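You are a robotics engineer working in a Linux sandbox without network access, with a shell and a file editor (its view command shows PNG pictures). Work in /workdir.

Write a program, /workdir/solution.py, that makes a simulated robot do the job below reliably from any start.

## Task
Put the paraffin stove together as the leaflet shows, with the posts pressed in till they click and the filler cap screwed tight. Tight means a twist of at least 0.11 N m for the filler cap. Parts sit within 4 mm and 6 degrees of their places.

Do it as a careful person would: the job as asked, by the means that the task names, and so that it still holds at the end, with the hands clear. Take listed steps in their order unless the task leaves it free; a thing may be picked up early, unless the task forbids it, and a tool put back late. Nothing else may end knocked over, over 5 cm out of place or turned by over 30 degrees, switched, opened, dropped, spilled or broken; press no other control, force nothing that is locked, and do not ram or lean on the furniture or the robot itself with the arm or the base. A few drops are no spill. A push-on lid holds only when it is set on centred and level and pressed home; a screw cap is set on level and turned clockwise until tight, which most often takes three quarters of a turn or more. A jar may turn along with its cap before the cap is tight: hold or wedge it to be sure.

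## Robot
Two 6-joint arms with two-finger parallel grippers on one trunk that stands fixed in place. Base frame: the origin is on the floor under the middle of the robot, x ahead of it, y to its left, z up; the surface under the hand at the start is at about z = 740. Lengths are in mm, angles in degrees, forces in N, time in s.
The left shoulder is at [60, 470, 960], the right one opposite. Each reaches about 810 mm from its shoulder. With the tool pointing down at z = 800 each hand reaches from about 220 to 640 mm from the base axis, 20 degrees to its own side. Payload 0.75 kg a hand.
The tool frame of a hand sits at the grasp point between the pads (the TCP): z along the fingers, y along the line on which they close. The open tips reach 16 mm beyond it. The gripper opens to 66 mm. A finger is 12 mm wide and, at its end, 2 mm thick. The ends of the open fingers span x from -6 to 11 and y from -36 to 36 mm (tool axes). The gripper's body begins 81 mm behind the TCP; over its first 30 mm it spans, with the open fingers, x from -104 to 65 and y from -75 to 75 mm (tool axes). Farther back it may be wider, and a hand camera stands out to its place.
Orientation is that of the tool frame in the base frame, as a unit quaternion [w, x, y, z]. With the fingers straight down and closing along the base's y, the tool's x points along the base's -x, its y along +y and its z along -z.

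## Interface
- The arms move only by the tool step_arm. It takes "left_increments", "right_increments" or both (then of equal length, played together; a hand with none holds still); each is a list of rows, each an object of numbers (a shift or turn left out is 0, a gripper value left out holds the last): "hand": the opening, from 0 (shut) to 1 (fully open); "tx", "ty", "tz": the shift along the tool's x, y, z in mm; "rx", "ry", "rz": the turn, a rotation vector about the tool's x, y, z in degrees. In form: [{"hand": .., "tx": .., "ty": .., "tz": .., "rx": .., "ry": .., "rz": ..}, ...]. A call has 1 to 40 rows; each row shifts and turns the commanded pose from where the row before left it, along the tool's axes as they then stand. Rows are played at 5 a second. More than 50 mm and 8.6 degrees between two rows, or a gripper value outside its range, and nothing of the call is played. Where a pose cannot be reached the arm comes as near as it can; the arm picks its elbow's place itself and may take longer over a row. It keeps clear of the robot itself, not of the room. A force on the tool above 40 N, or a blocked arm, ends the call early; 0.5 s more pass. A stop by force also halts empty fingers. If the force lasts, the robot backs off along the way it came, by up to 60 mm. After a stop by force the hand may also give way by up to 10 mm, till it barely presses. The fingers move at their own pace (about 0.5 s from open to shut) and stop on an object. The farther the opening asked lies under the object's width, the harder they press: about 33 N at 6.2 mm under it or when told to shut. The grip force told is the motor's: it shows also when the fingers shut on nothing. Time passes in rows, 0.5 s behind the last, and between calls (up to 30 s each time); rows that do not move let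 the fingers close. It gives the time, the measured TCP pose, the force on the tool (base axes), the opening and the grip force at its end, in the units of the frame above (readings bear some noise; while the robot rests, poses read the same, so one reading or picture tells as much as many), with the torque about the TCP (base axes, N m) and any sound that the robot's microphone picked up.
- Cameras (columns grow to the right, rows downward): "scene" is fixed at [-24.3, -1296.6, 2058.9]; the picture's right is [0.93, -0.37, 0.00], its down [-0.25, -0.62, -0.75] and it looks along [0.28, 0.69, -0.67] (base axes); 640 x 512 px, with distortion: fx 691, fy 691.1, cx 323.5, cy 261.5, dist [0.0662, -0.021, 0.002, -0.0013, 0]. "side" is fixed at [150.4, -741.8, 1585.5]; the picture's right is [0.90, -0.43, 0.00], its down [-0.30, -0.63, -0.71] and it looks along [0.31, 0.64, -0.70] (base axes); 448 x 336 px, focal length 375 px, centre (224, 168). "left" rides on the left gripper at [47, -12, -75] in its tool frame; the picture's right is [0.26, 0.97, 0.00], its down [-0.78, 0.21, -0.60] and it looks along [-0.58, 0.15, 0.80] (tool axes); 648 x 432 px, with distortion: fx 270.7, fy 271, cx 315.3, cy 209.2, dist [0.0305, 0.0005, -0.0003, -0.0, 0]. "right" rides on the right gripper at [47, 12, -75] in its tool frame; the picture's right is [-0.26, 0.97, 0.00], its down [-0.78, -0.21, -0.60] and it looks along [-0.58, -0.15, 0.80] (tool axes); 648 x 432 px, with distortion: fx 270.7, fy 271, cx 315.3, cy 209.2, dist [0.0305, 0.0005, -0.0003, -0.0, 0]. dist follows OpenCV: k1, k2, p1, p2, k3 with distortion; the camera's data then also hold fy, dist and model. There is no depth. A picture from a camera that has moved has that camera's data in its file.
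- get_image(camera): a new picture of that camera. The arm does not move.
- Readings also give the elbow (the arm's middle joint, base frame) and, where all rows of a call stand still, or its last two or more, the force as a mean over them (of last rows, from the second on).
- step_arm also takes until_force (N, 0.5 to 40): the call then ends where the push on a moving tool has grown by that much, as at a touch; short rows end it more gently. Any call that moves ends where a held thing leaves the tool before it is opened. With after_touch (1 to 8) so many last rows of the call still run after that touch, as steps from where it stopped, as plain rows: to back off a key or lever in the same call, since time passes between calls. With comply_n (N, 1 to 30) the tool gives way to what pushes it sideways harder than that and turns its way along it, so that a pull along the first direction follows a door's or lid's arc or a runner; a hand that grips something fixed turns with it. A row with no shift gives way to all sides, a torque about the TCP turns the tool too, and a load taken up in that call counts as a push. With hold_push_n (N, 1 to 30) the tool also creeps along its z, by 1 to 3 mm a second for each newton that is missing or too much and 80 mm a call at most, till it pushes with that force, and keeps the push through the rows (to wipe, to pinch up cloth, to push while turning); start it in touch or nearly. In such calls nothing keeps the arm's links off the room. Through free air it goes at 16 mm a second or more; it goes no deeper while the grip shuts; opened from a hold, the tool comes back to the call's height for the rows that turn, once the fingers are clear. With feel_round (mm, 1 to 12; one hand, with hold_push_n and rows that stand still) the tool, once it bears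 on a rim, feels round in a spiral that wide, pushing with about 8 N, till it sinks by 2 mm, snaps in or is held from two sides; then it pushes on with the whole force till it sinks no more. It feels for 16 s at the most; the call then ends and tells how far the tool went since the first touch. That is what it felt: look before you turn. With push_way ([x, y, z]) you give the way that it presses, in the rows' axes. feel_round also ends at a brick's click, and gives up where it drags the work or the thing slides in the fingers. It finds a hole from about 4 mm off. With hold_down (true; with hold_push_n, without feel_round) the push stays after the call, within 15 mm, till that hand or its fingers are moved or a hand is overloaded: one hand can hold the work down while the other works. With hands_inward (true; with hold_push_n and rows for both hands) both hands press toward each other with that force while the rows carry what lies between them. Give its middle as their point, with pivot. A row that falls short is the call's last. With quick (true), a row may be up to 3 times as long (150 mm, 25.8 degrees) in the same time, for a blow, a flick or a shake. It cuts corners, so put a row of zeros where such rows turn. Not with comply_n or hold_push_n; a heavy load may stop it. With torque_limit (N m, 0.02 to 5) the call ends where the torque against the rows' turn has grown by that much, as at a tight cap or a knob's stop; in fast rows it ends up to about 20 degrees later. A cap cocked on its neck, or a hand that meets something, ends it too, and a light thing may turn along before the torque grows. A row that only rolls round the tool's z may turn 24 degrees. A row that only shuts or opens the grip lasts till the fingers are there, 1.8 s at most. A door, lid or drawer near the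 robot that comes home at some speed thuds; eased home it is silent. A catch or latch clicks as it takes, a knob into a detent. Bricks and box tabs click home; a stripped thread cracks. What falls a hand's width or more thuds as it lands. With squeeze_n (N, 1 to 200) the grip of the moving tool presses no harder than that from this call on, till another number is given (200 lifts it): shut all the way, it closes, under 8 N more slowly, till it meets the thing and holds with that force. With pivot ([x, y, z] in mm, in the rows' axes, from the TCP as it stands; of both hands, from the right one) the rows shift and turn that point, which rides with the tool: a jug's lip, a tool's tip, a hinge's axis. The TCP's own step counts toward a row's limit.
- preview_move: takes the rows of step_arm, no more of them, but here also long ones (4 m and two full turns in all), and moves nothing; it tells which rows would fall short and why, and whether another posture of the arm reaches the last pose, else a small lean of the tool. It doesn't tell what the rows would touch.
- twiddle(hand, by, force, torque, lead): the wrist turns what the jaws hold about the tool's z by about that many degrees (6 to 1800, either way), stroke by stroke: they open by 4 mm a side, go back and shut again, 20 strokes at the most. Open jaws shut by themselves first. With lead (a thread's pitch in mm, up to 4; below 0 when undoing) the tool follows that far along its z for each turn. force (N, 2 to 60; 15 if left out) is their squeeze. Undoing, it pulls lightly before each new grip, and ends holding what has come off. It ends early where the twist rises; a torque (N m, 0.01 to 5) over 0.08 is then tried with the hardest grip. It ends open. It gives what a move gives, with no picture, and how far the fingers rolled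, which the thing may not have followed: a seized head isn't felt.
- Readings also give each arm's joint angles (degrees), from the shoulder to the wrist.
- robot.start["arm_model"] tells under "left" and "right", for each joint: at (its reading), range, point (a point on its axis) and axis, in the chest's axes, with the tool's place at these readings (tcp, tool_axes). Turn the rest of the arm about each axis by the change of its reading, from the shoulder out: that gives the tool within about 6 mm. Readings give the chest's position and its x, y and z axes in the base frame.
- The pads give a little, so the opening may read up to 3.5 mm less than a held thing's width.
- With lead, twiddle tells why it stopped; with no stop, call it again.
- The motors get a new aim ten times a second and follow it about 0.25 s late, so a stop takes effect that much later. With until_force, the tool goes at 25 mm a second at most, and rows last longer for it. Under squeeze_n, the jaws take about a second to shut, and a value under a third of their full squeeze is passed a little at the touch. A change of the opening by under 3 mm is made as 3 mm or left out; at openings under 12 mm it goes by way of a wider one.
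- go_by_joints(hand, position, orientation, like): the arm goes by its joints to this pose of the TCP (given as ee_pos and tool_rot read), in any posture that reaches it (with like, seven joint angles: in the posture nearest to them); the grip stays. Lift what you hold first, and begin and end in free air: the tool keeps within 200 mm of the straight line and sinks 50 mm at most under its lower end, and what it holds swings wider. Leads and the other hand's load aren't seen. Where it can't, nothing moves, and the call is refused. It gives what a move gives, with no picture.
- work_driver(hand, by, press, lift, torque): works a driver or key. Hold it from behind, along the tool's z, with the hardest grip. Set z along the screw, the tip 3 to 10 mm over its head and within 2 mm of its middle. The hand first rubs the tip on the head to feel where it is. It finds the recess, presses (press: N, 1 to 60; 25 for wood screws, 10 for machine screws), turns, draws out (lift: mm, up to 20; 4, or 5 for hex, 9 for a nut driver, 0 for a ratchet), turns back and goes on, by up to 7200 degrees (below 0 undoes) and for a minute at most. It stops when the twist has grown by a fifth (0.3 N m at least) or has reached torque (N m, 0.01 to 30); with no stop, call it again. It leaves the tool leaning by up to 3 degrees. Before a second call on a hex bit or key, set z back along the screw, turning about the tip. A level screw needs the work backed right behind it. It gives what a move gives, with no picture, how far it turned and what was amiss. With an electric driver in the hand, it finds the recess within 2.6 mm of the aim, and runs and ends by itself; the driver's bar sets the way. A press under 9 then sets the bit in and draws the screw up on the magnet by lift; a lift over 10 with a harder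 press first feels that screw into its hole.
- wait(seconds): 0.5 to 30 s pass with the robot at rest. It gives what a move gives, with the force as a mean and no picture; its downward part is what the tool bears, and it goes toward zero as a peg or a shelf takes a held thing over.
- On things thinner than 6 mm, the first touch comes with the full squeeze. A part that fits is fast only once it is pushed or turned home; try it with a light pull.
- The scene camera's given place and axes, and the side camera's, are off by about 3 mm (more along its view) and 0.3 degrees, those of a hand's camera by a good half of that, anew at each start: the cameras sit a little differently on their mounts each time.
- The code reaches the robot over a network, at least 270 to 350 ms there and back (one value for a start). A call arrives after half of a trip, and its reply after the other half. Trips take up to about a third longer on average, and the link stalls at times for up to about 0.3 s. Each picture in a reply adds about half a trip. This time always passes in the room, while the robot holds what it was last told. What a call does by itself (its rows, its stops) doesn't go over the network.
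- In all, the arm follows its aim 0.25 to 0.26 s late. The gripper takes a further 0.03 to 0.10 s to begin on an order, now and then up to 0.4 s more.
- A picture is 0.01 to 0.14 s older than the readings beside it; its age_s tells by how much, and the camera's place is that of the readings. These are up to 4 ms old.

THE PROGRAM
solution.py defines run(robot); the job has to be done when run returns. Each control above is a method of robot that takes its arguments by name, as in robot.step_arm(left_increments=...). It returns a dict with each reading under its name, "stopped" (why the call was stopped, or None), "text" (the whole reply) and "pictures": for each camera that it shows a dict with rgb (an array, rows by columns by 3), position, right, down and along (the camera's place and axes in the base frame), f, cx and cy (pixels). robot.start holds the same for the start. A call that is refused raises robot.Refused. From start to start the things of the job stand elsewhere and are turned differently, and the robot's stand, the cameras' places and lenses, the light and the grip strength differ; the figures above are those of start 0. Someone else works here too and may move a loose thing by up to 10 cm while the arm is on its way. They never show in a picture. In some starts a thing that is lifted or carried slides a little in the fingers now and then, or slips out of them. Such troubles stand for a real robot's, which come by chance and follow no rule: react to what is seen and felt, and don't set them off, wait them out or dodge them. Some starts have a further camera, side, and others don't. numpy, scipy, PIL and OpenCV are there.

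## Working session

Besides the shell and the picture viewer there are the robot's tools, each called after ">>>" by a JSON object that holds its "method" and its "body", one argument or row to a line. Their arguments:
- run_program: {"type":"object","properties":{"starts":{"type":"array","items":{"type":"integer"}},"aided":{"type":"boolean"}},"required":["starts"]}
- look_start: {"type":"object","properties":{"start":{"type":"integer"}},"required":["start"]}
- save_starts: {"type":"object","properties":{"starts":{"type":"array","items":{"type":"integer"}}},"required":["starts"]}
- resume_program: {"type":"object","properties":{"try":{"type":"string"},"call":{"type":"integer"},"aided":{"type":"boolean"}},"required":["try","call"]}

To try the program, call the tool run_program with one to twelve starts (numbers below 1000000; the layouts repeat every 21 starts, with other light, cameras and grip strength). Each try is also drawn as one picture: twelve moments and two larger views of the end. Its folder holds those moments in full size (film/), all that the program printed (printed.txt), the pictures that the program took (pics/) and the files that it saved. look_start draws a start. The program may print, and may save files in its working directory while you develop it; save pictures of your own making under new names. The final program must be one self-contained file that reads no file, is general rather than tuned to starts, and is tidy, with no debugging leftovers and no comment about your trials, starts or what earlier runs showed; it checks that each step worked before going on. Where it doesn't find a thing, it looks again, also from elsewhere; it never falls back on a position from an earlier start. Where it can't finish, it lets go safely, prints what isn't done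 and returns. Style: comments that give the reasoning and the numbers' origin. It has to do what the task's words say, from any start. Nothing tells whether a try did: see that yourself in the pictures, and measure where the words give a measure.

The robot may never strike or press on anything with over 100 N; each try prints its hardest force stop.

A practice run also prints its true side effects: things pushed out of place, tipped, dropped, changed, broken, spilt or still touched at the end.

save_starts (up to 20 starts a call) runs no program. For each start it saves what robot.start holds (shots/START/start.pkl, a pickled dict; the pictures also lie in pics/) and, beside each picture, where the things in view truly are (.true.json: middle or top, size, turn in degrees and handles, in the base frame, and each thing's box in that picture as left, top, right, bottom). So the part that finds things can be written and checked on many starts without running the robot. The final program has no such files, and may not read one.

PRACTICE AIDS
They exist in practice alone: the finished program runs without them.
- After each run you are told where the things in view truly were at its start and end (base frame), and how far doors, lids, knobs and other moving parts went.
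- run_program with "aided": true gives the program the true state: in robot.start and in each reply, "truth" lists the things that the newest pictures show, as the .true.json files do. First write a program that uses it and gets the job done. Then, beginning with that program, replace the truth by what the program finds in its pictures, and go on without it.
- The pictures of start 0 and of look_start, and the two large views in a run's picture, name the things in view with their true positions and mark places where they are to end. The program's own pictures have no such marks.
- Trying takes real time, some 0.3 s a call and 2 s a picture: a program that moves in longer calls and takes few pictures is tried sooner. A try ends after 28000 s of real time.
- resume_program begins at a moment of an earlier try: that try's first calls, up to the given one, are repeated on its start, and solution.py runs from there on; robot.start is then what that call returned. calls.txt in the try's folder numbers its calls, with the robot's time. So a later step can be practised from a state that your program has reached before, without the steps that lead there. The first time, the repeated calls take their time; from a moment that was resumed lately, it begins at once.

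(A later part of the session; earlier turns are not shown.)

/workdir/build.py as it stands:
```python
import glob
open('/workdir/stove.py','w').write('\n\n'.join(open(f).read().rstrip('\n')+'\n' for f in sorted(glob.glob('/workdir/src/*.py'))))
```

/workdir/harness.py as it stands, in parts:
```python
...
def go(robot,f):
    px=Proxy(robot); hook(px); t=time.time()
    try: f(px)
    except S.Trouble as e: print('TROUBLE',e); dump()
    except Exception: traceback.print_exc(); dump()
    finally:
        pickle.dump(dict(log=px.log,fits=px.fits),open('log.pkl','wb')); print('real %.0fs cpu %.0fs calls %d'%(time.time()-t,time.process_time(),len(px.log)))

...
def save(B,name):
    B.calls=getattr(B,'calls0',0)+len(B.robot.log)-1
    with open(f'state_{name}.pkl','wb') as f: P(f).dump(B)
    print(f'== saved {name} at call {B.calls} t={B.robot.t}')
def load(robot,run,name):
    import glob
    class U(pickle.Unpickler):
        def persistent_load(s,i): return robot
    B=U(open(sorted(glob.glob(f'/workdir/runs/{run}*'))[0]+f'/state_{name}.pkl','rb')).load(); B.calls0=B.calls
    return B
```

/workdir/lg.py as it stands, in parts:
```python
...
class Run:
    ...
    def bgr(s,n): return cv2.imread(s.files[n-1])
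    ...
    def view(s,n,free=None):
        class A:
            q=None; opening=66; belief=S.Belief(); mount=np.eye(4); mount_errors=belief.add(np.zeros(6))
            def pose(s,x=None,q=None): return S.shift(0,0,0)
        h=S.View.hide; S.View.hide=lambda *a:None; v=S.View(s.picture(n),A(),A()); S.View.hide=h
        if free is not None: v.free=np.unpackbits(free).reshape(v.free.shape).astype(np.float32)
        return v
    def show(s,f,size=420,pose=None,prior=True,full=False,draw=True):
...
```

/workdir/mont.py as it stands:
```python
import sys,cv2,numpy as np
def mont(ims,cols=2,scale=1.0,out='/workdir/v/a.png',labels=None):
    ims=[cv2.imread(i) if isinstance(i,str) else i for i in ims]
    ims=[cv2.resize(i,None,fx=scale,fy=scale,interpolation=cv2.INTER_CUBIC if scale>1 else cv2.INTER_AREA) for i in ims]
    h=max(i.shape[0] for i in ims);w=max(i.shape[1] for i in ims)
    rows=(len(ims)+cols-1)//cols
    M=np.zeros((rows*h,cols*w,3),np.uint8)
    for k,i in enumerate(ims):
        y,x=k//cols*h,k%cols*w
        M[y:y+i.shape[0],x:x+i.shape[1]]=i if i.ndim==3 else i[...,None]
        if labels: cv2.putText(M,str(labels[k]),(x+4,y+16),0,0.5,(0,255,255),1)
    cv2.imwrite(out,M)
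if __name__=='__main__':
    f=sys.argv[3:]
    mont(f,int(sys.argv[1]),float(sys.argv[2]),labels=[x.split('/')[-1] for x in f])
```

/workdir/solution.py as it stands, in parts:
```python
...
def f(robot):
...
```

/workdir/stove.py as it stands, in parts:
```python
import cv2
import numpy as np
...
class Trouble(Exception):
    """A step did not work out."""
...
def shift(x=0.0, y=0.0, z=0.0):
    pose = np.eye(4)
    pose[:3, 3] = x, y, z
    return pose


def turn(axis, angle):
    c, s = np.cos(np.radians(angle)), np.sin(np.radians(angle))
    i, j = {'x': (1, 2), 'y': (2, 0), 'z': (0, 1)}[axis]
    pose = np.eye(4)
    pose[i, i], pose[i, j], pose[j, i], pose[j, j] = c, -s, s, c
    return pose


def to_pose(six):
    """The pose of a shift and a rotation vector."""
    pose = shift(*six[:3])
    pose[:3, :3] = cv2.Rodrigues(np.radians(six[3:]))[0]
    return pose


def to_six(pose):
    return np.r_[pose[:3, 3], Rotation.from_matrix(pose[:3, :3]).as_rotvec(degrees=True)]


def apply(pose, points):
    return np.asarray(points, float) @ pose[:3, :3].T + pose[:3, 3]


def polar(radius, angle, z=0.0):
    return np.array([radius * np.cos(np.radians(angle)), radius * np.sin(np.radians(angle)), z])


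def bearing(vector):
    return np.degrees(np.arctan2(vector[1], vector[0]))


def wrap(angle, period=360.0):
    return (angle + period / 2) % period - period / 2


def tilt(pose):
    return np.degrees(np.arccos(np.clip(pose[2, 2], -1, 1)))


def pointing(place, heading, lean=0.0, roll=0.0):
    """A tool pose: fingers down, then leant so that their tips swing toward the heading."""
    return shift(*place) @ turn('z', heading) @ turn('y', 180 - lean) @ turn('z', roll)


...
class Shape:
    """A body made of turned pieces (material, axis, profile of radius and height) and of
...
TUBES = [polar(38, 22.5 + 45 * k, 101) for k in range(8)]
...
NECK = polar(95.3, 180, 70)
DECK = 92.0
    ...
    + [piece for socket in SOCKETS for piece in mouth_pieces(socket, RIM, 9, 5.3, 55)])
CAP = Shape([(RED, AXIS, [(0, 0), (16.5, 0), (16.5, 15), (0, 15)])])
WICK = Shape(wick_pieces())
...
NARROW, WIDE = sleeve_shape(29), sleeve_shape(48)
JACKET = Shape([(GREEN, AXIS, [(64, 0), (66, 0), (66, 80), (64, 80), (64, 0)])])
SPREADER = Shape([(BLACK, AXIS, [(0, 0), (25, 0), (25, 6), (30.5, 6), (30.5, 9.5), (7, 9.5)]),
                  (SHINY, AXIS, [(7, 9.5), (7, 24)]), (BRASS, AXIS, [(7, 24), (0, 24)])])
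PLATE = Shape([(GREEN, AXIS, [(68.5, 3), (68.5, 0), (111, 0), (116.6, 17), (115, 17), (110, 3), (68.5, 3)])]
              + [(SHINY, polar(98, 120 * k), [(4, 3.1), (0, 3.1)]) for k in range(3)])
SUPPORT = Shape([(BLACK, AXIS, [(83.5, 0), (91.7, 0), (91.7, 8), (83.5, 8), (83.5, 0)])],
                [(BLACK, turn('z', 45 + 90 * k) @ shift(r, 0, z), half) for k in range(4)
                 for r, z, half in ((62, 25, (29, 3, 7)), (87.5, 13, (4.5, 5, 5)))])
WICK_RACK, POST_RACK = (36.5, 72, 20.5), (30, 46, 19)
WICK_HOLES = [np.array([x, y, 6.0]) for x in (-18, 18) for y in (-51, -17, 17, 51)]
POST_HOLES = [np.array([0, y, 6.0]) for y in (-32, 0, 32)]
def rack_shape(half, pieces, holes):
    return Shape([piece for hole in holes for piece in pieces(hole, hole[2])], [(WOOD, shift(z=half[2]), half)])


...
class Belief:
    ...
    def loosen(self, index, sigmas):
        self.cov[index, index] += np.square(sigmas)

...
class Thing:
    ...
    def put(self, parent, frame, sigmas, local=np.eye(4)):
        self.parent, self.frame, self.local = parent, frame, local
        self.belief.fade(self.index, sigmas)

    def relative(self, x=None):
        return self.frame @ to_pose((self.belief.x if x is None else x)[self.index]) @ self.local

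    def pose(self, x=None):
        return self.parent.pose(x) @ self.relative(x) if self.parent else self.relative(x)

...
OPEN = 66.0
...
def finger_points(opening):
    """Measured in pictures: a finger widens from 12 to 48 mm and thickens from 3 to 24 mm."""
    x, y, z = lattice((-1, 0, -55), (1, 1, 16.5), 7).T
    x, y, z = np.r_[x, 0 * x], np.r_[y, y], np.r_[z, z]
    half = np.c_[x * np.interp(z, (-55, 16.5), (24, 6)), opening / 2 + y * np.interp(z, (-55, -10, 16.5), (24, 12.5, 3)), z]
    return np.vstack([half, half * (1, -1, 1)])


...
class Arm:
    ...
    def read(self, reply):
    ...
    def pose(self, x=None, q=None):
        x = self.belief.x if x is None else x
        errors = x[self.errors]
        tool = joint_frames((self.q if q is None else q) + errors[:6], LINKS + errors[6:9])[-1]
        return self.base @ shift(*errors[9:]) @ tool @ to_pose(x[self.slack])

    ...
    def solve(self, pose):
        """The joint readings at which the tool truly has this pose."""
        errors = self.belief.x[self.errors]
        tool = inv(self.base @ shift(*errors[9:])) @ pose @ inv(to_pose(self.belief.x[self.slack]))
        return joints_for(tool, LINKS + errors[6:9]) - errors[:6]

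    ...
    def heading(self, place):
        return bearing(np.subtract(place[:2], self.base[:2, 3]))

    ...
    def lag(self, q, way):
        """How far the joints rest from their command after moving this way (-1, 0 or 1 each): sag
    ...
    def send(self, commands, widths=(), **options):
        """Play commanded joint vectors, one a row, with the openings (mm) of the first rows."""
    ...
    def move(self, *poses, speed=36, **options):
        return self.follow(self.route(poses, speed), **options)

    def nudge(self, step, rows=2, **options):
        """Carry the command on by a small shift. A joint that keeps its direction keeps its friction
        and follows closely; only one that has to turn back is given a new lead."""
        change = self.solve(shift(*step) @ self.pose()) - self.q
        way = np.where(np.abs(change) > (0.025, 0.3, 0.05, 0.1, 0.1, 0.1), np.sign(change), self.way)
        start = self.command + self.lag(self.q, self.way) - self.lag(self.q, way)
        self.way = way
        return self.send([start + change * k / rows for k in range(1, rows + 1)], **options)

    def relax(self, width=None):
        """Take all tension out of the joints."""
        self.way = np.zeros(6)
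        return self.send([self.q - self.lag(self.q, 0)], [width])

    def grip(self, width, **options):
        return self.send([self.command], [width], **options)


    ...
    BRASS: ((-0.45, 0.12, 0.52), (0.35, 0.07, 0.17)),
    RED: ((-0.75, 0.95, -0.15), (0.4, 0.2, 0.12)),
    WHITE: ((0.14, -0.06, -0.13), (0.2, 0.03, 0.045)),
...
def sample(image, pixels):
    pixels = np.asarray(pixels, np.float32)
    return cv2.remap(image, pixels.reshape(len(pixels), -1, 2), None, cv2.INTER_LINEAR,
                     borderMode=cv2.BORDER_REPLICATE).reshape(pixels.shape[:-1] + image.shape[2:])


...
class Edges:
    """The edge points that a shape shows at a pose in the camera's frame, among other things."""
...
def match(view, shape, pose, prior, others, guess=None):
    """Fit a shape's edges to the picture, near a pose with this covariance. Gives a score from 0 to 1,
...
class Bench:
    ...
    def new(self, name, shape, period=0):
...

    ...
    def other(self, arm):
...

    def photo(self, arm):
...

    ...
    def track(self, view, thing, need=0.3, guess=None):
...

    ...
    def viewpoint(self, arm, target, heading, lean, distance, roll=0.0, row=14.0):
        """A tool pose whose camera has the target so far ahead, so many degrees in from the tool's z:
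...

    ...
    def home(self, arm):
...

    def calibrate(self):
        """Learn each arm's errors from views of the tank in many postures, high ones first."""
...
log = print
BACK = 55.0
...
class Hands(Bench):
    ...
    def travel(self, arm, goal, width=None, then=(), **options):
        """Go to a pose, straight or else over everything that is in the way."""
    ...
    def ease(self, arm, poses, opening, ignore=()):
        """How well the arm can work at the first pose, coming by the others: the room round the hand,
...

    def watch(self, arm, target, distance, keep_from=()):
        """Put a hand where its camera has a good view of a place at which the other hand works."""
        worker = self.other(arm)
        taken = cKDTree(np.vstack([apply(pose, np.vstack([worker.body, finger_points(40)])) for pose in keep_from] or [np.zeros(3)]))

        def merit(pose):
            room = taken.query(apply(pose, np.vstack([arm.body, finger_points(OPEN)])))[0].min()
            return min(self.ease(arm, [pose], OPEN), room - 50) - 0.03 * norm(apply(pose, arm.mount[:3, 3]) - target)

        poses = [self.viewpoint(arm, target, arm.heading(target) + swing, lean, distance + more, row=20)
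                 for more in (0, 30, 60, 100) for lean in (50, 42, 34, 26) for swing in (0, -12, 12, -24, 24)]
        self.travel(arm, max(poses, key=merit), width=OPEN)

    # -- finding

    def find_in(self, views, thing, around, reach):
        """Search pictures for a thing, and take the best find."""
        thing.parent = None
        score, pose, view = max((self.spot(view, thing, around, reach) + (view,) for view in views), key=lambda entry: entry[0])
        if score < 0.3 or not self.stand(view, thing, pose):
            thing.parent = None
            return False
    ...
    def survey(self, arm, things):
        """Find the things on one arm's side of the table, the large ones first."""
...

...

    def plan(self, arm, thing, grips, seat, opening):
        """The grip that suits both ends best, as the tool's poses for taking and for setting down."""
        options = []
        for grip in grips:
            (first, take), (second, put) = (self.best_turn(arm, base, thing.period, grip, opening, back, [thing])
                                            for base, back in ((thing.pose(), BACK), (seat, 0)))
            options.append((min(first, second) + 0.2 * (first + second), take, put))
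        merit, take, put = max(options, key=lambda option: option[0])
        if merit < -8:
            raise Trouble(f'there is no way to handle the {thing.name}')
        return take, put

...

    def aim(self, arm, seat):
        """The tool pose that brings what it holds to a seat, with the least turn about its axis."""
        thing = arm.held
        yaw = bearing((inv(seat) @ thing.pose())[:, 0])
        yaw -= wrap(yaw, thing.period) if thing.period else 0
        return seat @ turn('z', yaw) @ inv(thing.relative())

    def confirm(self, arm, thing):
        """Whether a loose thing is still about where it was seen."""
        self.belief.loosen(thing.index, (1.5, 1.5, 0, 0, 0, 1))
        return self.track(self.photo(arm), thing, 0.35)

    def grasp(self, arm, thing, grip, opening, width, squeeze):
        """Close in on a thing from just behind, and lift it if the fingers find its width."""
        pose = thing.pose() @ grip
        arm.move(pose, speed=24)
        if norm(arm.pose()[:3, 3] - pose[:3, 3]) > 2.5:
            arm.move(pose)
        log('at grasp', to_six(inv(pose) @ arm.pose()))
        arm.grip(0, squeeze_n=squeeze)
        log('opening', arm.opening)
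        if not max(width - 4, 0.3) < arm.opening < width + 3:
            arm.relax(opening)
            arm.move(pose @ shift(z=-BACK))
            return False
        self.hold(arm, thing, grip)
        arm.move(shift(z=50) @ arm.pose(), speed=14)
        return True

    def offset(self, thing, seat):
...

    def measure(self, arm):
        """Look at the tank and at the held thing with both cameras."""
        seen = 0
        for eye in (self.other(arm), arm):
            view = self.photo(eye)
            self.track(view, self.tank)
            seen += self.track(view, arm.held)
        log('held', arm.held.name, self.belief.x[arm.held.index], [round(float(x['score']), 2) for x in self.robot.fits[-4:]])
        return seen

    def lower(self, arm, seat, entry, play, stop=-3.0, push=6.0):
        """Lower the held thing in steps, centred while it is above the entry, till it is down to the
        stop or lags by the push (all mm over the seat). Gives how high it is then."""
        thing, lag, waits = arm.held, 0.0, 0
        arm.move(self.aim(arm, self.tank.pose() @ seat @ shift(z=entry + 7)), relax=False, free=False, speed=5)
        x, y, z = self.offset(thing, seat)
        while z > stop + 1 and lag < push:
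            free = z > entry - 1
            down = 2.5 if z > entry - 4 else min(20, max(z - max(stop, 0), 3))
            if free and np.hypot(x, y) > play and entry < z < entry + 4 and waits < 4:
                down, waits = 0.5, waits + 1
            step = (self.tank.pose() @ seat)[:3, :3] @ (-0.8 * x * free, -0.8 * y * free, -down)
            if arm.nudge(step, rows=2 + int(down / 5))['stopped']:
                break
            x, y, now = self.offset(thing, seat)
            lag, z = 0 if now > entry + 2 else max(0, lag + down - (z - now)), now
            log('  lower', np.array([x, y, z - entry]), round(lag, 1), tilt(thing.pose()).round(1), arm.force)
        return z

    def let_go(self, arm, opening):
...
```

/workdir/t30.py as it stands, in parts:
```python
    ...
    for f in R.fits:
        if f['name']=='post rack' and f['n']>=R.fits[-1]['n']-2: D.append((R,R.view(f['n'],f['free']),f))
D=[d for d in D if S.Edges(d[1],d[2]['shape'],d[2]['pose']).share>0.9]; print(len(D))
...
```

>>> {"method": "resume_program", "body": {
  "try": "013_start9",
  "call": 47
}}

```text
start 9: the program ran to its end; ended at 268 s after 88 calls; force stops 0; side effects: none; picture: runs/017_start9/film.png
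truly, at the start (base frame, mm): stove tank middle [475.0, 24.0, 790.0], turned -88.0 degrees; wick middle [570.0, 318.0, 803.0], turned -90.0 degrees; wick middle [570.0, 284.0, 803.0], turned -90.0 degrees; wick middle [570.0, 250.0, 803.0], turned -90.0 degrees; wick middle [570.0, 216.0, 803.0], turned -90.0 degrees; wick middle [606.0, 318.0, 803.0], turned -90.0 degrees; wick middle [606.0, 284.0, 803.0], turned -90.0 degrees; wick middle [606.0, 250.0, 803.0], turned -90.0 degrees; wick middle [606.0, 216.0, 803.0], turned -90.0 degrees; narrow sleeve middle [392.0, -159.0, 780.0], turned -62.0 degrees; wide sleeve middle [562.0, -364.0, 780.0], turned -93.0 degrees; heat jacket middle [551.0, -193.0, 780.0], turned -92.0 degrees; flame spreader middle [286.0, -127.0, 752.0], turned -85.0 degrees; drip plate middle [412.0, 324.0, 748.0], turned -90.0 degrees; pot support middle [356.0, -335.0, 756.0], turned -98.0 degrees; post middle [617.0, 457.0, 814.0], turned -83.0 degrees
truly, at the end (base frame, mm): stove tank middle [478.0, 23.0, 790.0], turned -87.0 degrees; wick middle [570.0, 318.0, 803.0], turned -90.0 degrees; wick middle [570.0, 284.0, 803.0], turned -90.0 degrees; wick middle [570.0, 250.0, 803.0], turned -90.0 degrees; wick middle [570.0, 216.0, 803.0], turned -90.0 degrees; wick middle [606.0, 318.0, 803.0], turned -90.0 degrees; wick middle [606.0, 284.0, 803.0], turned -90.0 degrees; wick middle [606.0, 250.0, 803.0], turned -90.0 degrees; wick middle [606.0, 216.0, 803.0], turned -90.0 degrees; narrow sleeve middle [392.0, -159.0, 780.0], turned -62.0 degrees; wide sleeve middle [562.0, -364.0, 780.0], turned -93.0 degrees; heat jacket middle [551.0, -193.0, 780.0], turned -92.0 degrees; flame spreader middle [286.0, -127.0, 752.0],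 turned -85.0 degrees; drip plate middle [412.0, 324.0, 748.0], turned -90.0 degrees; pot support middle [356.0, -335.0, 756.0], turned -98.0 degrees; post middle [617.0, 457.0, 814.0], turned -83.0 degrees
2.421526515063937 [-56.39  46.9   87.46  -0.99  44.46  -4.76] [-54.64  60.21  48.64  -1.    69.97 -54.96] 5.2999999999998835
False
at grasp [ 0.89 -0.4  -0.74 -0.03  0.22  0.31]
opening 32.0
True
held cap [ 2.27 -0.05 -2.6   0.27 -1.22 -0.  ] [0.36, 0.0, 0.39, 0.61]
  lower [ 0.41 -0.66  6.24] 0 0.4 [ 0.5 -1.3  1.3]
  lower [-1.01 -0.56  3.76] 0 0.3 [ 1.3 -0.2  1. ]
  lower [-0.34  0.36  1.16] 0 0.4 [ 0.8 -2.1  1.2]
  lower [-0.36  0.02  0.05] 1.4 0.5 [-0.8 -1.9  1. ]
  lower [-0.21  0.2  -3.53] 0.3 0.5 [ 0.1 -1.   3.5]
  lower [-0.11  0.09 -3.53] 2.8 0.5 [-1.2  1.5  6.6]
  lower [-0.12  0.06 -3.64] 5.2 0.7 [-2.6  2.8 10.4]
  lower [-0.03 -0.05 -3.64] 7.7 0.7 [-3.5  2.4 13. ]
  lower [ 0.99 -1.17 -4.66] 9.2 0.9 [-1.7  3.  12.8]
8.341442844873313
held cap [ 2.68  0.01 -2.7   0.15 -1.91 -0.05] [0.32, 0.0, 0.31, 0.54]
[ 0.52 -0.59  7.88] 1.064428838883018
== saved cap at call 68 t=161.7
[-0.03  0.    0.  ] 0.08509804105147367
0 -0.03 0.01 39.310957313554425 -0.2 32.3 [375.39  19.83 823.08] [-2.7  2.4 -0.7]
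1 -0.06 0.04 38.91842610033808 -0.6 32.3 [375.7   18.63 824.05] [-1.4  2.8  0. ]
2 -0.05 0.03 39.29675692873747 -0.36 32.6 [376.2   17.93 824.87] [-0.4  0.3  0. ]
3 -0.04 0.07 39.2673689657389 -0.11 32.3 [376.1   17.44 825.17] [ 0.2 -1.8  0. ]
4 -0.04 0.05 39.028664334762965 -0.49 32.6 [375.9   17.64 825.09] [-0.8  1.6  1. ]
5 -0.01 0.05 39.75304989111114 -0.07 32.3 [376.6   17.84 826.99] [-1.2  0.1  0. ]
6 0.01 0.02 39.27306517647186 -0.26 32.3 [376.69  17.03 825.86] [ 0.5 -2.4  0. ]
7 -0.04 0.01 39.12933961121154 -0.3 32.6 [376.    18.24 825.38] [ 0.2 -1.4 -0.1]
8 -0.01 0.05 39.18938618802032 -0.32 32.3 [376.51  18.74 827.59] [-4.2  6.   0.3]
9 -0.01 0.07 39.22230938282544 -0.39 32.3 [376.49  18.23 826.16] [ 2.4 -3.7  0. ]
10 -0.02 0.01 39.46480919415193 -0.2 32.3 [376.71  18.93 826.19] [-1.   1.2  0.4]
11 -0.02 0.04 39.09199832893903 -0.27 32.3 [376.79  17.24 827.96] [-0.4 -0.9 -0.3]
12 -0.02 0.02 39.523483507828935 -0.15 32.3 [376.89  17.73 827.17] [-0.5 -1.   0.1]
13 -0.04 0.06 39.378075583006236 -0.27 32.6 [375.91  17.94 826.18] [ 1.  -1.2  0.4]
True [-95.11  -0.7   60.54   0.05  -0.19   0.  ]
False [-95.11  -0.7   60.54   0.05  -0.19   0.  ]
real 138s cpu 2s calls 89
```

```bash
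cd /workdir && python3 - <<'E'
from lg import *
R=Run('017'); n=len(R.pc); print(n,[e[1]['camera'] for e in R.pc])
F=[f for f in R.fits if f['name']=='cap']
ims=[R.show(f,320) for f in F]
ims+=[cv2.resize(R.bgr(k)[40:200,260:420],(320,320),interpolation=cv2.INTER_CUBIC) for k in (4,6,7,9)]+[cv2.resize(R.bgr(4),(320,213))]
mont(ims,4)
E
```

```text
11 ['left', 'right', 'left', 'right', 'left', 'right', 'right', 'right', 'right', 'left', 'right']
```

View /workdir/v/a.png

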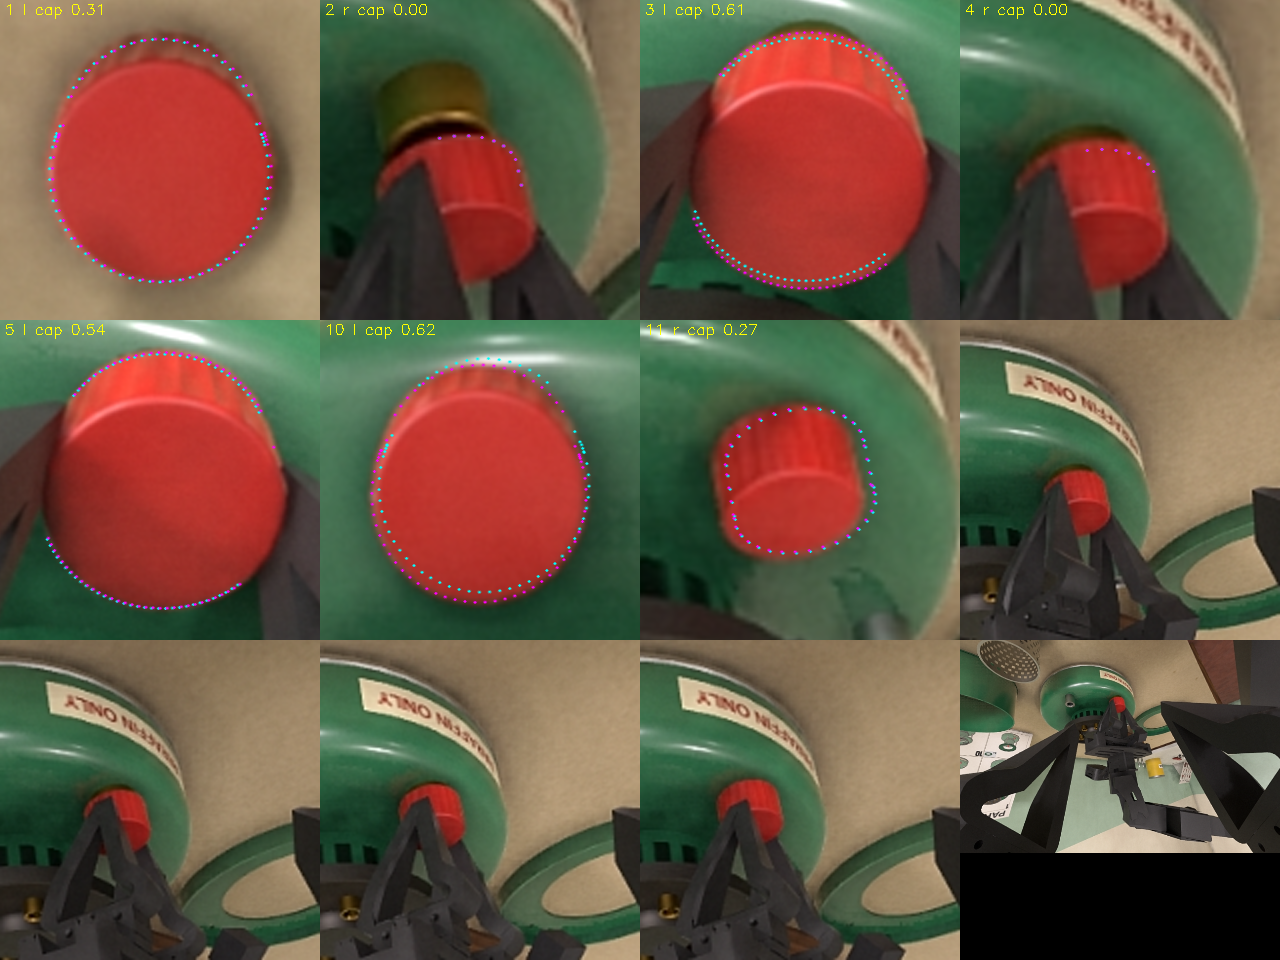

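```bash
cd /workdir && cat > t32.py <<'E'
from lg import *
D=[]
for r in ('013_start0','013_start4','013_start9','017'):
    R=Run(r)
    for f in R.fits:
        if f['name']=='cap' and f['score']>.25: D.append((R,R.view(f['n'],f['free']),f))
print(len(D))
for R,v,f in D:
    E=S.Edges(v,f['shape'],f['pose']@S.to_pose(f['change']),f['others']); c=S.sample(v.colour,E.pixels-3*E.normals); print(np.percentile(c,[10,50,90],axis=0).T.ravel())
S.LOOKS[S.RED]=((-0.6,0.95,-0.1),(0.4,0.3,0.14))
def shape(p): r,h=p; return S.Shape([(S.RED,(0,0),[(0,0),(r,0),(r,h),(0,h)])])
for R,v,f in D:
    o=[]
    for r in (16,16.5,17):
      for h in (15,16,17,18,19):
        sc,ch,_=S.match(v,shape((r,h)),f['pose']@S.to_pose(f['change']),np.diag([3,3,3,.5,.5,.1])**2,f['others']); o.append(sc)
    print(np.array(o))
E
python3 t32.py
```

```text
8
[-1.15 -0.76 -0.67  0.65  0.82  0.89 -0.11 -0.06  0.07]
[-0.7  -0.47 -0.45  0.69  0.91  0.99 -0.14 -0.13  0.01]
[-0.76 -0.48 -0.45  0.66  0.89  0.94 -0.16 -0.14 -0.02]
[-0.61 -0.54 -0.45  0.43  0.95  1.05 -0.15 -0.1  -0.  ]
[-0.8  -0.68 -0.37  0.65  0.86  0.93 -0.09 -0.06  0.01]
[-1.05 -0.83 -0.41  0.69  0.87  0.95 -0.11 -0.07  0.02]
[-0.68 -0.5  -0.34  0.71  0.96  1.05 -0.14 -0.11  0.01]
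[-0.71 -0.57 -0.42  0.51  1.    1.15 -0.12 -0.09  0.01]
[0.42 0.43 0.43 0.42 0.42 0.44 0.43 0.43 0.43 0.43 0.43 0.43 0.43 0.43 0.44]
[0.54 0.54 0.55 0.55 0.57 0.53 0.54 0.55 0.56 0.56 0.53 0.55 0.55 0.57 0.56]
[0.48 0.49 0.49 0.5  0.5  0.48 0.49 0.49 0.49 0.49 0.48 0.48 0.48 0.48 0.49]
[0.4  0.41 0.42 0.41 0.4  0.39 0.41 0.41 0.41 0.41 0.39 0.4  0.41 0.42 0.41]
[0.78 0.78 0.77 0.75 0.75 0.78 0.78 0.77 0.77 0.76 0.77 0.78 0.78 0.77 0.77]
[0.69 0.68 0.67 0.66 0.65 0.68 0.69 0.68 0.67 0.65 0.67 0.69 0.68 0.68 0.67]
[0.7  0.71 0.69 0.67 0.66 0.72 0.72 0.71 0.68 0.66 0.7  0.73 0.73 0.72 0.71]
[0.79 0.82 0.84 0.79 0.77 0.78 0.83 0.83 0.81 0.77 0.76 0.81 0.83 0.81 0.78]
```

```bash
cd /workdir && sed -i 's/(16.5, 0), (16.5, 15), (0, 15)/(16.4, 0), (16.4, 17), (0, 17)/' src/b_parts.py && sed -i 's/RED: ((-0.75, 0.95, -0.15), (0.4, 0.2, 0.12))/RED: ((-0.65, 0.88, -0.09), (0.35, 0.24, 0.11))/' src/e_vision.py && python3 build.py
cat > solution.py <<'E'
import sys; sys.path.insert(0,'/workdir')
from harness import *
from stove import *
def f(robot):
    B=load(robot,'017_start9','cap'); L,R=B.left,B.right
    c=B.cap; c.shape=CAP; seat=shift(*NECK)@shift(z=-13)
    def roll(a,**k): return L.send([L.command+(0,0,0,0,0,a)],**k)
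    B.let_go(L,42); c.put(B.tank,seat,(.3,.3,4,1,1,0))
    for k in range(22):
        T=B.tank.pose()@shift(*NECK)@pointing((0,0,10),0,0,-20)
        L.move(T,width=42); e=to_six(inv(T)@L.pose())
        if k%3==0:
            B.belief.loosen(B.tank.index,(.5,.5,0,0,0,.2)); B.belief.loosen(c.index,(0,0,2,1,1,0))
            for a in (R,L):
                v=B.photo(a); B.track(v,B.tank); B.track(v,c)
            print('   cap',to_six(c.relative()),'tank',to_six(B.tank.pose())[[0,1,5]])
        L.grip(0,squeeze_n=12); L.nudge((0,0,-4)); t0=L.torque[2]; q0=L.q[5]
        r=roll(40); print(k,e[:3],t0,L.torque[2],(L.q[5]-q0).round(1),(L.q[5]-L.command[5]).round(2),L.opening,L.pose()[:3,3],L.force)
        L.relax(42)
def run(robot): go(robot,f)
E
```

```text
(no output)
```

>>> {"method": "resume_program", "body": {
  "try": "017_start9",
  "call": 68
}}

```text
start 9: the program ran to its end; ended at 390 s after 127 calls; force stops 0; side effects: none; picture: runs/018_start9/film.png
truly, at the start (base frame, mm): stove tank middle [475.0, 24.0, 790.0], turned -88.0 degrees; wick middle [570.0, 318.0, 803.0], turned -90.0 degrees; wick middle [570.0, 284.0, 803.0], turned -90.0 degrees; wick middle [570.0, 250.0, 803.0], turned -90.0 degrees; wick middle [570.0, 216.0, 803.0], turned -90.0 degrees; wick middle [606.0, 318.0, 803.0], turned -90.0 degrees; wick middle [606.0, 284.0, 803.0], turned -90.0 degrees; wick middle [606.0, 250.0, 803.0], turned -90.0 degrees; wick middle [606.0, 216.0, 803.0], turned -90.0 degrees; narrow sleeve middle [392.0, -159.0, 780.0], turned -62.0 degrees; wide sleeve middle [562.0, -364.0, 780.0], turned -93.0 degrees; heat jacket middle [551.0, -193.0, 780.0], turned -92.0 degrees; flame spreader middle [286.0, -127.0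, 752.0], turned -85.0 degrees; drip plate middle [412.0, 324.0, 748.0], turned -90.0 degrees; pot support middle [356.0, -335.0, 756.0], turned -98.0 degrees; post middle [617.0, 457.0, 814.0], turned -83.0 degrees
truly, at the end (base frame, mm): stove tank middle [493.0, 15.0, 790.0], turned -91.0 degrees; wick middle [570.0, 318.0, 803.0], turned -90.0 degrees; wick middle [570.0, 284.0, 803.0], turned -90.0 degrees; wick middle [570.0, 250.0, 803.0], turned -90.0 degrees; wick middle [570.0, 216.0, 803.0], turned -90.0 degrees; wick middle [606.0, 318.0, 803.0], turned -90.0 degrees; wick middle [606.0, 284.0, 803.0], turned -90.0 degrees; wick middle [606.0, 250.0, 803.0], turned -90.0 degrees; wick middle [606.0, 216.0, 803.0], turned -90.0 degrees; narrow sleeve middle [392.0, -159.0, 780.0], turned -62.0 degrees; wide sleeve middle [562.0, -364.0, 780.0], turned -93.0 degrees; heat jacket middle [551.0, -193.0, 780.0], turned -92.0 degrees; flame spreader middle [286.0, -127.0, 752.0], turned -85.0 degrees; drip plate middle [412.0, 324.0, 748.0], turned -90.0 degrees; pot support middle [356.0, -335.0, 756.0], turned -98.0 degrees; post middle [617.0, 457.0, 814.0], turned -83.0 degrees
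96] [-3.2  5.1  8.5]
   cap [-95.18  -0.15  62.5    1.1   -2.86   0.  ] tank [468.58  22.69   1.99]
3 [-0.37 -2.7  -4.26] -0.02 0.02 39.5 -0.06 32.3 [374.66  17.45 819.52] [ 2.4 -2.8  7. ]
4 [ 0.49  0.19 -1.09] 0.01 0.06 39.5 -0.1 31.6 [373.    19.63 818.6 ] [-0.8  1.6 11.8]
5 [-0.1   1.49  1.  ] 0.01 0.03 39.4 0.04 32.3 [373.72  19.48 816.93] [ 0.7 -0.1  4.4]
   cap [-95.19  -0.16  61.39   1.45  -3.06   0.  ] tank [468.92  22.51   1.96]
6 [ 0.25 -0.92 -1.63] -0.01 -0.02 39.4 -0.08 32.0 [374.07  18.59 818.81] [ 1.1 -0.5 12.8]
7 [-0.45  1.55  3.09] 0.0 0.04 39.6 0.05 32.3 [372.96  21.54 815.82] [-2.7  4.8  3.6]
8 [ 0.62 -0.11 -0.73] -0.03 0.02 39.3 -0.18 32.0 [373.35  19.89 819.3 ] [-3.9  5.   5.7]
   cap [-95.17  -0.18  60.27   1.62  -3.45   0.  ] tank [468.84  22.88   1.75]
9 [0.49 0.5  0.61] 0.01 0.07 39.5 -0.13 32.3 [373.38  19.66 817.17] [-5.1  6.9  6. ]
10 [ 0.12 -0.64  1.33] -0.03 0.1 39.3 -0.24 32.0 [373.64  19.49 817.21] [ 0.6 -1.3  6.4]
11 [-0.69  1.02  0.21] -0.01 0.04 39.8 0.02 32.3 [374.32  20.73 818.87] [-2.8  2.7  5. ]
   cap [-95.19  -0.2   59.47   1.48  -3.47   0.  ] tank [468.69  23.35   1.56]
12 [ 0.5  -0.85 -0.21] -0.06 0.02 39.5 -0.16 32.0 [374.42  19.43 817.86] [-1.3  2.1  5.8]
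13 [0.09 0.99 0.18] 0.04 -0.01 39.2 -0.29 32.3 [373.84  20.42 818.34] [0.2 0.2 3.9]
14 [ 0.09  0.35 -0.23] 0.0 0.04 39.2 -0.36 32.3 [373.93  20.55 818.83] [-3.4  4.9  5.6]
   cap [-95.2   -0.21  58.39   1.89  -3.38   0.  ] tank [468.76  23.51   1.45]
15 [ 0.12 -1.79 -0.71] 0.01 0.07 39.5 -0.35 32.3 [373.84  20.11 818.89] [-1.5  2.8  9.8]
16 [-0.74  0.8   0.59] -0.02 0.03 39.6 -0.09 32.3 [374.46  20.56 817.82] [ 0.5 -1.4  8.9]
17 [1.09 0.76 0.16] 0.02 0.04 39.5 -0.08 32.0 [372.95  21.8  818.47] [-3.9  6.1  5.9]
   cap [-95.2   -0.22  57.49   1.91  -3.48   0.  ] tank [468.81  23.73   1.3 ]
18 [-0.45 -2.03 -1.33] 0.03 0.3 38.7 -0.97 32.6 [374.26  20.88 818.  ] [-0.2 -0.2  4. ]
19 [0.76 1.27 0.18] 0.01 0.15 39.3 -0.38 30.6 [371.3   21.73 816.49] [-3.5  3.8  4.4]
20 [-0.36  0.24  0.64] -0.02 0.15 39.0 -0.61 27.9 [372.25  21.63 816.02] [-4.9  3.2  5.2]
   cap [-95.2   -0.22  57.49   1.91  -3.48   0.  ] tank [468.81  23.73   1.3 ]
  [126] !! step_arm stopped in row 5 (left hand): the held thing left the tool; the commanded pose is now the measured one ['stopped in row 5 (left hand): the held thing left the tool; the commanded pose is now the measured one']
21 [ 0.61 -1.63 -1.28] 0.01 0.04 38.7 0.0 17.0 [373.54  20.72 820.22] [-0.3  0.4  6.5]
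real 224s cpu 3s calls 128
```

```bash
cd /workdir
python3 - <<'E'
p='src/g_hands.py'; s=open(p).read()
a=s.index('    def watch('); b=s.index('    # -- finding')
s=s[:a]+'''    def best_beside(self, arm, options, opening, keep_from, ignore=()):
        """Of several (cost, pose), the best pose that leaves the other hand room at its own poses."""
        worker = np.vstack([self.other(arm).body, finger_points(40)])
        taken = cKDTree(np.vstack([apply(pose, worker) for pose in keep_from]))
        hand = np.vstack([arm.body, finger_points(opening)])

        def merit(option):
            cost, pose = option
            return min(self.ease(arm, [pose], opening, ignore), taken.query(apply(pose, hand))[0].min() - 50) - cost

        return max(options, key=merit)[1]

    def watch(self, arm, target, distance, work):
        """Put a hand where its camera has a good view of a place at which the other hand works."""
        options = [(0.03 * more, self.viewpoint(arm, target, arm.heading(target) + swing, lean, distance + more, row=20))
                   for more in (0, 30, 60, 100) for lean in (50, 42, 34, 26) for swing in (0, -12, 12, -24, 24)]
        self.travel(arm, self.best_beside(arm, options, OPEN, [shift(z=z) @ work for z in (0, 60, 120)]), width=OPEN)

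'''+s[b:]
s=s.replace("self.track(self.photo(arm), thing, 0.35)","self.track(self.photo(arm), thing)")
s=s.replace('''    def measure(self, arm):
        """Look at the tank and at the held thing with both cameras."""
        seen = 0
        for eye in (self.other(arm), arm):''','''    def measure(self, arm, eyes):
        """Look at the tank and at the held thing."""
        self.belief.loosen(self.tank.index, (0.5, 0.5, 0, 0, 0, 0.2))
        seen = 0
        for eye in eyes:''')
s=s.replace("for x in self.robot.fits[-4:]])","for x in self.robot.fits[-2 * len(eyes):]], to_six(self.tank.pose())[[0, 1, 5]])")
s=s.replace('''    def plan(self, arm, thing, grips, seat, opening):''','''    def plan(self, arm, thing, grips, seat, opening):''')
s=s.replace("(thing.pose(), BACK), (seat, 0)))","(thing.pose(), BACK), (self.tank.pose() @ seat, 0)))")
s=s.replace("        merit, take, put = max(options, key=lambda option: option[0])\n","        merit, take, put = max(options, key=lambda option: option[0])\n        log('plan', thing.name, round(merit, 1), 180 - tilt(take).round(), arm.solve(take).round(), arm.solve(put).round())\n")
s=s.replace('''        thing = arm.held
        yaw = bearing((inv(seat) @ thing.pose())[:, 0])
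        yaw -= wrap(yaw, thing.period) if thing.period else 0
        return seat @ turn('z', yaw) @ inv(thing.relative())''','''        thing, seat = arm.held, self.tank.pose() @ seat
        yaw = bearing((inv(seat) @ near @ thing.relative())[:, 0])
        yaw -= wrap(yaw, thing.period) if thing.period else 0
        return seat @ turn('z', yaw) @ shift(z=height) @ inv(thing.relative())''').replace("def aim(self, arm, seat):","def aim(self, arm, seat, height, near):").replace('''holds to a seat, with the least turn about its axis."""''','''holds so high over a seat, turned most like a given pose."""''')
s=s.replace("self.aim(arm, self.tank.pose() @ seat @ shift(z=entry + 7))","self.aim(arm, seat, entry + 7, arm.pose())")
s=s.replace("log('  lower', np.array([x, y, z - entry]), round(lag, 1), tilt(thing.pose()).round(1), arm.force)","trace.append(f'{x:.1f},{y:.1f},{z - entry:.1f}' + (f'/{lag:.0f}' if lag > 1.5 else ''))\n        log('  lower', ' '.join(trace), 'z', round(z, 1), 'tilt', tilt(thing.pose()).round(1), arm.force)").replace("thing, lag, waits = arm.held, 0.0, 0","thing, lag, waits, trace = arm.held, 0.0, 0, []")
s=s.replace("        log('at grasp', to_six(inv(pose) @ arm.pose()))\n","        miss = to_six(inv(pose) @ arm.pose())\n").replace("log('opening', arm.opening)","log('grasp', miss[:3], 'opening', arm.opening)")
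open(p,'w').write(s)
p='src/d_arm.py'; s=open(p).read()
s=s.replace("def nudge(self, step, rows=2, **options)","def nudge(self, step, rows=2, **options)")
s=s.replace('''    def relax(self, width=None):
        """Take all tension out of the joints."""
        self.way = np.zeros(6)
        return self.send([self.q - self.lag(self.q, 0)], [width])''','''    def relax(self, width=None):
        """Take all tension out of the joints, and only then move the fingers."""
        self.way = np.zeros(6)
        return self.send([self.q - self.lag(self.q, 0)] * 2, [None, width])''')
open(p,'w').write(s)
E
cat > src/h_steps.py <<'E'
# ---------------------------------------------------------------- the job

class Part(NamedTuple):
    """How to handle a part. Heights are those of its foot over its seat on the tank."""
    grips: list      # tool poses in the part's frame
    opening: float   # of the fingers on the way in
    width: float     # between the shut fingers
    squeeze: float
    hover: float     # high enough to come in from the side
    entry: float     # where it begins to be guided
    play: float      # how far off it may be there
    release: float   # opening to let go
    stop: float = -3.0


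def leaning(place, leans):
    return [pointing(place, 0, lean) for lean in leans]


def wall_grips(radius):
    """One finger inside a tube and one outside, 15 mm deep, leaning along the wall."""
    return [grip for side in (-1, 1) for grip in leaning((0, side * radius, 82), (20, 26, 32, 38))]


class Assembly(Hands):

    def __init__(self, robot):
        super().__init__(robot)
        self.cap, self.plate = self.new('filler cap', CAP), self.new('drip plate', PLATE, 120)
        self.wicks = self.new('wick rack', rack_shape(WICK_RACK, wick_pieces, WICK_HOLES))
        self.posts = self.new('post rack', rack_shape(POST_RACK, post_pieces, POST_HOLES))
        self.narrow, self.wide = self.new('narrow sleeve', NARROW), self.new('wide sleeve', WIDE)
        self.jacket, self.spreader = self.new('heat jacket', JACKET), self.new('flame spreader', SPREADER)
        self.support = self.new('pot support', SUPPORT, 90)

    def look_round(self):
        self.calibrate()
        self.survey(self.right, [self.narrow, self.wide, self.jacket, self.spreader, self.support])
        self.travel(self.right, self.home(self.right))
        self.survey(self.left, [self.cap, self.wicks, self.posts, self.plate])

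    def take(self, arm, thing, part, seat):
        take, put = self.plan(arm, thing, part.grips, seat, part.opening)
        grip = inv(thing.pose()) @ take
        self.travel(arm, take @ shift(z=-BACK), width=part.opening)
        if thing.parent is self.table:
            seen = self.confirm(arm, thing)
        else:
            view = self.photo(arm)
            self.belief.loosen(thing.parent.index, (1.5, 1.5, 0, 0, 0, 1))
            seen = self.track(view, thing.parent) + self.track(view, thing)
        log('confirm', [round(float(x['score']), 2) for x in self.robot.fits[-2:]])
        if not seen or not self.grasp(arm, thing, grip, part.opening, part.width, part.squeeze):
            raise Trouble('not grasped')
        return put

    def set_down(self, arm, part, seat, put, eyes):
        self.travel(arm, self.aim(arm, seat, part.hover, put))
        self.measure(arm, eyes)
        if part.hover > part.entry + 40:
            arm.move(self.aim(arm, seat, part.hover, put))
            arm.move(self.aim(arm, seat, 36, put), speed=12)
            self.measure(arm, eyes)
        return self.lower(arm, seat, part.entry, part.play, part.stop)

    def leave(self, arm, part):
        self.let_go(arm, part.release)
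        arm.move(shift(z=45) @ arm.pose(), speed=16)

    def check(self, thing, seat, eyes):
        self.belief.loosen(self.tank.index, (0.5, 0.5, 0, 0, 0, 0.2))
        for eye in eyes:
            view = self.photo(eye)
            self.track(view, self.tank), self.track(view, thing)
        log('check', thing.name, to_six(inv(seat) @ thing.relative()), [round(float(x['score']), 2) for x in self.robot.fits[-2 * len(eyes):]])

    def hold_tank(self, work):
        arm = self.right
        spots = (apply(self.tank.pose(), polar(100, angle, 55)) for angle in (-40, -55, -70, -85))
        options = [(0, pointing(spot, arm.heading(spot) + swing, lean) @ shift(z=-16.5))
                   for spot in spots for swing in (-30, -15, 0, 15, 30) for lean in (20, 30, 40)]
        pose = self.best_beside(arm, options, 0, [shift(z=z) @ work @ turn('z', roll) for z in (0, 50) for roll in (-20, 20)], [self.tank])
        self.travel(arm, shift(z=25) @ pose, width=0)
        arm.move(shift(z=6) @ pose, relax=False, free=False, speed=8)
        start = arm.pose()[2, 3]
        arm.nudge((0, 0, -14), rows=4)
        log('hold tank', arm.q.round(), start - arm.pose()[2, 3], arm.force)

    def screw_on_cap(self):
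        arm, cap, seat = self.left, self.cap, shift(*NECK[:2], 57.3)
        part = Part([pointing((0, 0, 20), 0)], 50, 32.8, 12, hover=28, entry=12.5, play=0.8, release=42)
        self.take(arm, cap, part, seat)
        put = self.tank.pose() @ seat @ part.grips[0]
        self.hold_tank(put)
        self.set_down(arm, part, seat, put @ turn('z', -20), [arm])
        for stroke in range(30):
            start = arm.torque[2]
            reply = arm.send([arm.command + (0, 0, 0, 0, 0, 40)], torque_limit=0.2)
            log(stroke, start, arm.torque[2], arm.opening, self.offset(cap, seat) if stroke == 0 else (inv(self.tank.pose() @ seat) @ arm.pose())[:3, 3], self.right.force)
            if reply['stopped'] or arm.torque[2] > 0.2:
                break
            if arm.held:
                self.let_go(arm, part.release)
            arm.send([arm.command], [part.release])
            arm.move(self.tank.pose() @ seat @ pointing((0, 0, max(22, 27 - stroke / 3)), 0, 0, -20))
            arm.grip(0)
        return part, seat

    def fit(self, arm, thing, part, seat, distance=230):
        put = self.take(arm, thing, part, seat)
        eye = self.other(arm)
        self.watch(eye, apply(self.tank.pose() @ seat, (0, 0, part.entry + 20)), distance, put)
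        self.set_down(arm, part, seat, put, [eye, arm])
        self.leave(arm, part)
        self.check(thing, seat, [eye, arm])

    def draw_rod(self, rack, half, pieces, holes, name):
        holes.sort(key=lambda hole: norm(apply(rack.pose(), hole) - self.left.base[:3, 3]))
        rod = self.new(name, Shape(pieces()))
        rod.put(rack, shift(*holes.pop(0)), (0.3, 0.3, 0.3, 0.7, 0.7, 0))
        rack.shape = rack_shape(half, pieces, holes)
        return rod

    def put_in_wicks(self):
        arm, holes = self.left, list(WICK_HOLES)
        part = Part(leaning((0, 0, 98), (32, 38, 44, 50)), 24, 8, 20, hover=110, entry=95, play=0.9, release=18, stop=34)
        for tube in TUBES:
            seat = shift(*tube[:2], 6)
            wick = self.draw_rod(self.wicks, WICK_RACK, wick_pieces, holes, 'wick')
            put = self.take(arm, wick, part, seat @ shift(z=part.stop))
            if tube is TUBES[0]:
                self.watch(self.right, apply(self.tank.pose(), (0, 0, 110)), 220, put)
            self.set_down(arm, part, seat, put, [self.right, arm])
            self.leave(arm, part)
            wick.put(self.tank, seat, (0.3, 0.3, 2, 0.3, 0.3, 0))
            self.check(wick, seat, [self.right])

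    def put_on_burner(self):
        arm, deck = self.right, shift(z=DECK)
        self.fit(arm, self.narrow, Part(leaning((0, 0, 70), (26, 32, 38, 44)), OPEN, 57, 15, hover=42, entry=6, play=1.5, release=OPEN), deck)
        self.fit(arm, self.wide, Part(wall_grips(47), 22, 3.5, 30, hover=95, entry=9, play=1.0, release=12), deck)
        self.fit(arm, self.jacket, Part(wall_grips(65), 22, 3.5, 30, hover=95, entry=7, play=1.2, release=12), deck)
        self.fit(arm, self.spreader, Part(leaning((-4, 0, 28.5), (28, 34, 40)), 34, 14, 20, hover=22, entry=6, play=1.2, release=26), shift(z=DECK + 74))
E
sed -i 's/^import cv2$/from typing import NamedTuple\n\nimport cv2/' src/a_geo.py; python3 build.py
cat > solution.py <<'E'
import sys; sys.path.insert(0,'/workdir')
from harness import *
from stove import *
def f(robot):
    B=Assembly(robot); B.look_round()
    for t in B.things: print(t.name,t.parent and to_six(t.pose())[[0,1,5]].round(),end='; ')
    save(B,'survey')
    part,seat=B.screw_on_cap(); save(B,'tight')
    B.left.relax(42); B.left.move(shift(z=50)@B.left.pose()); B.right.move(shift(z=40)@B.right.pose())
    B.cap.put(B.tank,seat,(.5,.5,2,1,1,0)); B.check(B.cap,seat,[B.left]); save(B,'cap')
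    B.put_in_wicks(); save(B,'wicks')
    B.put_on_burner(); save(B,'burner')
def run(robot): go(robot,f)
E
```

```text
(no output)
```

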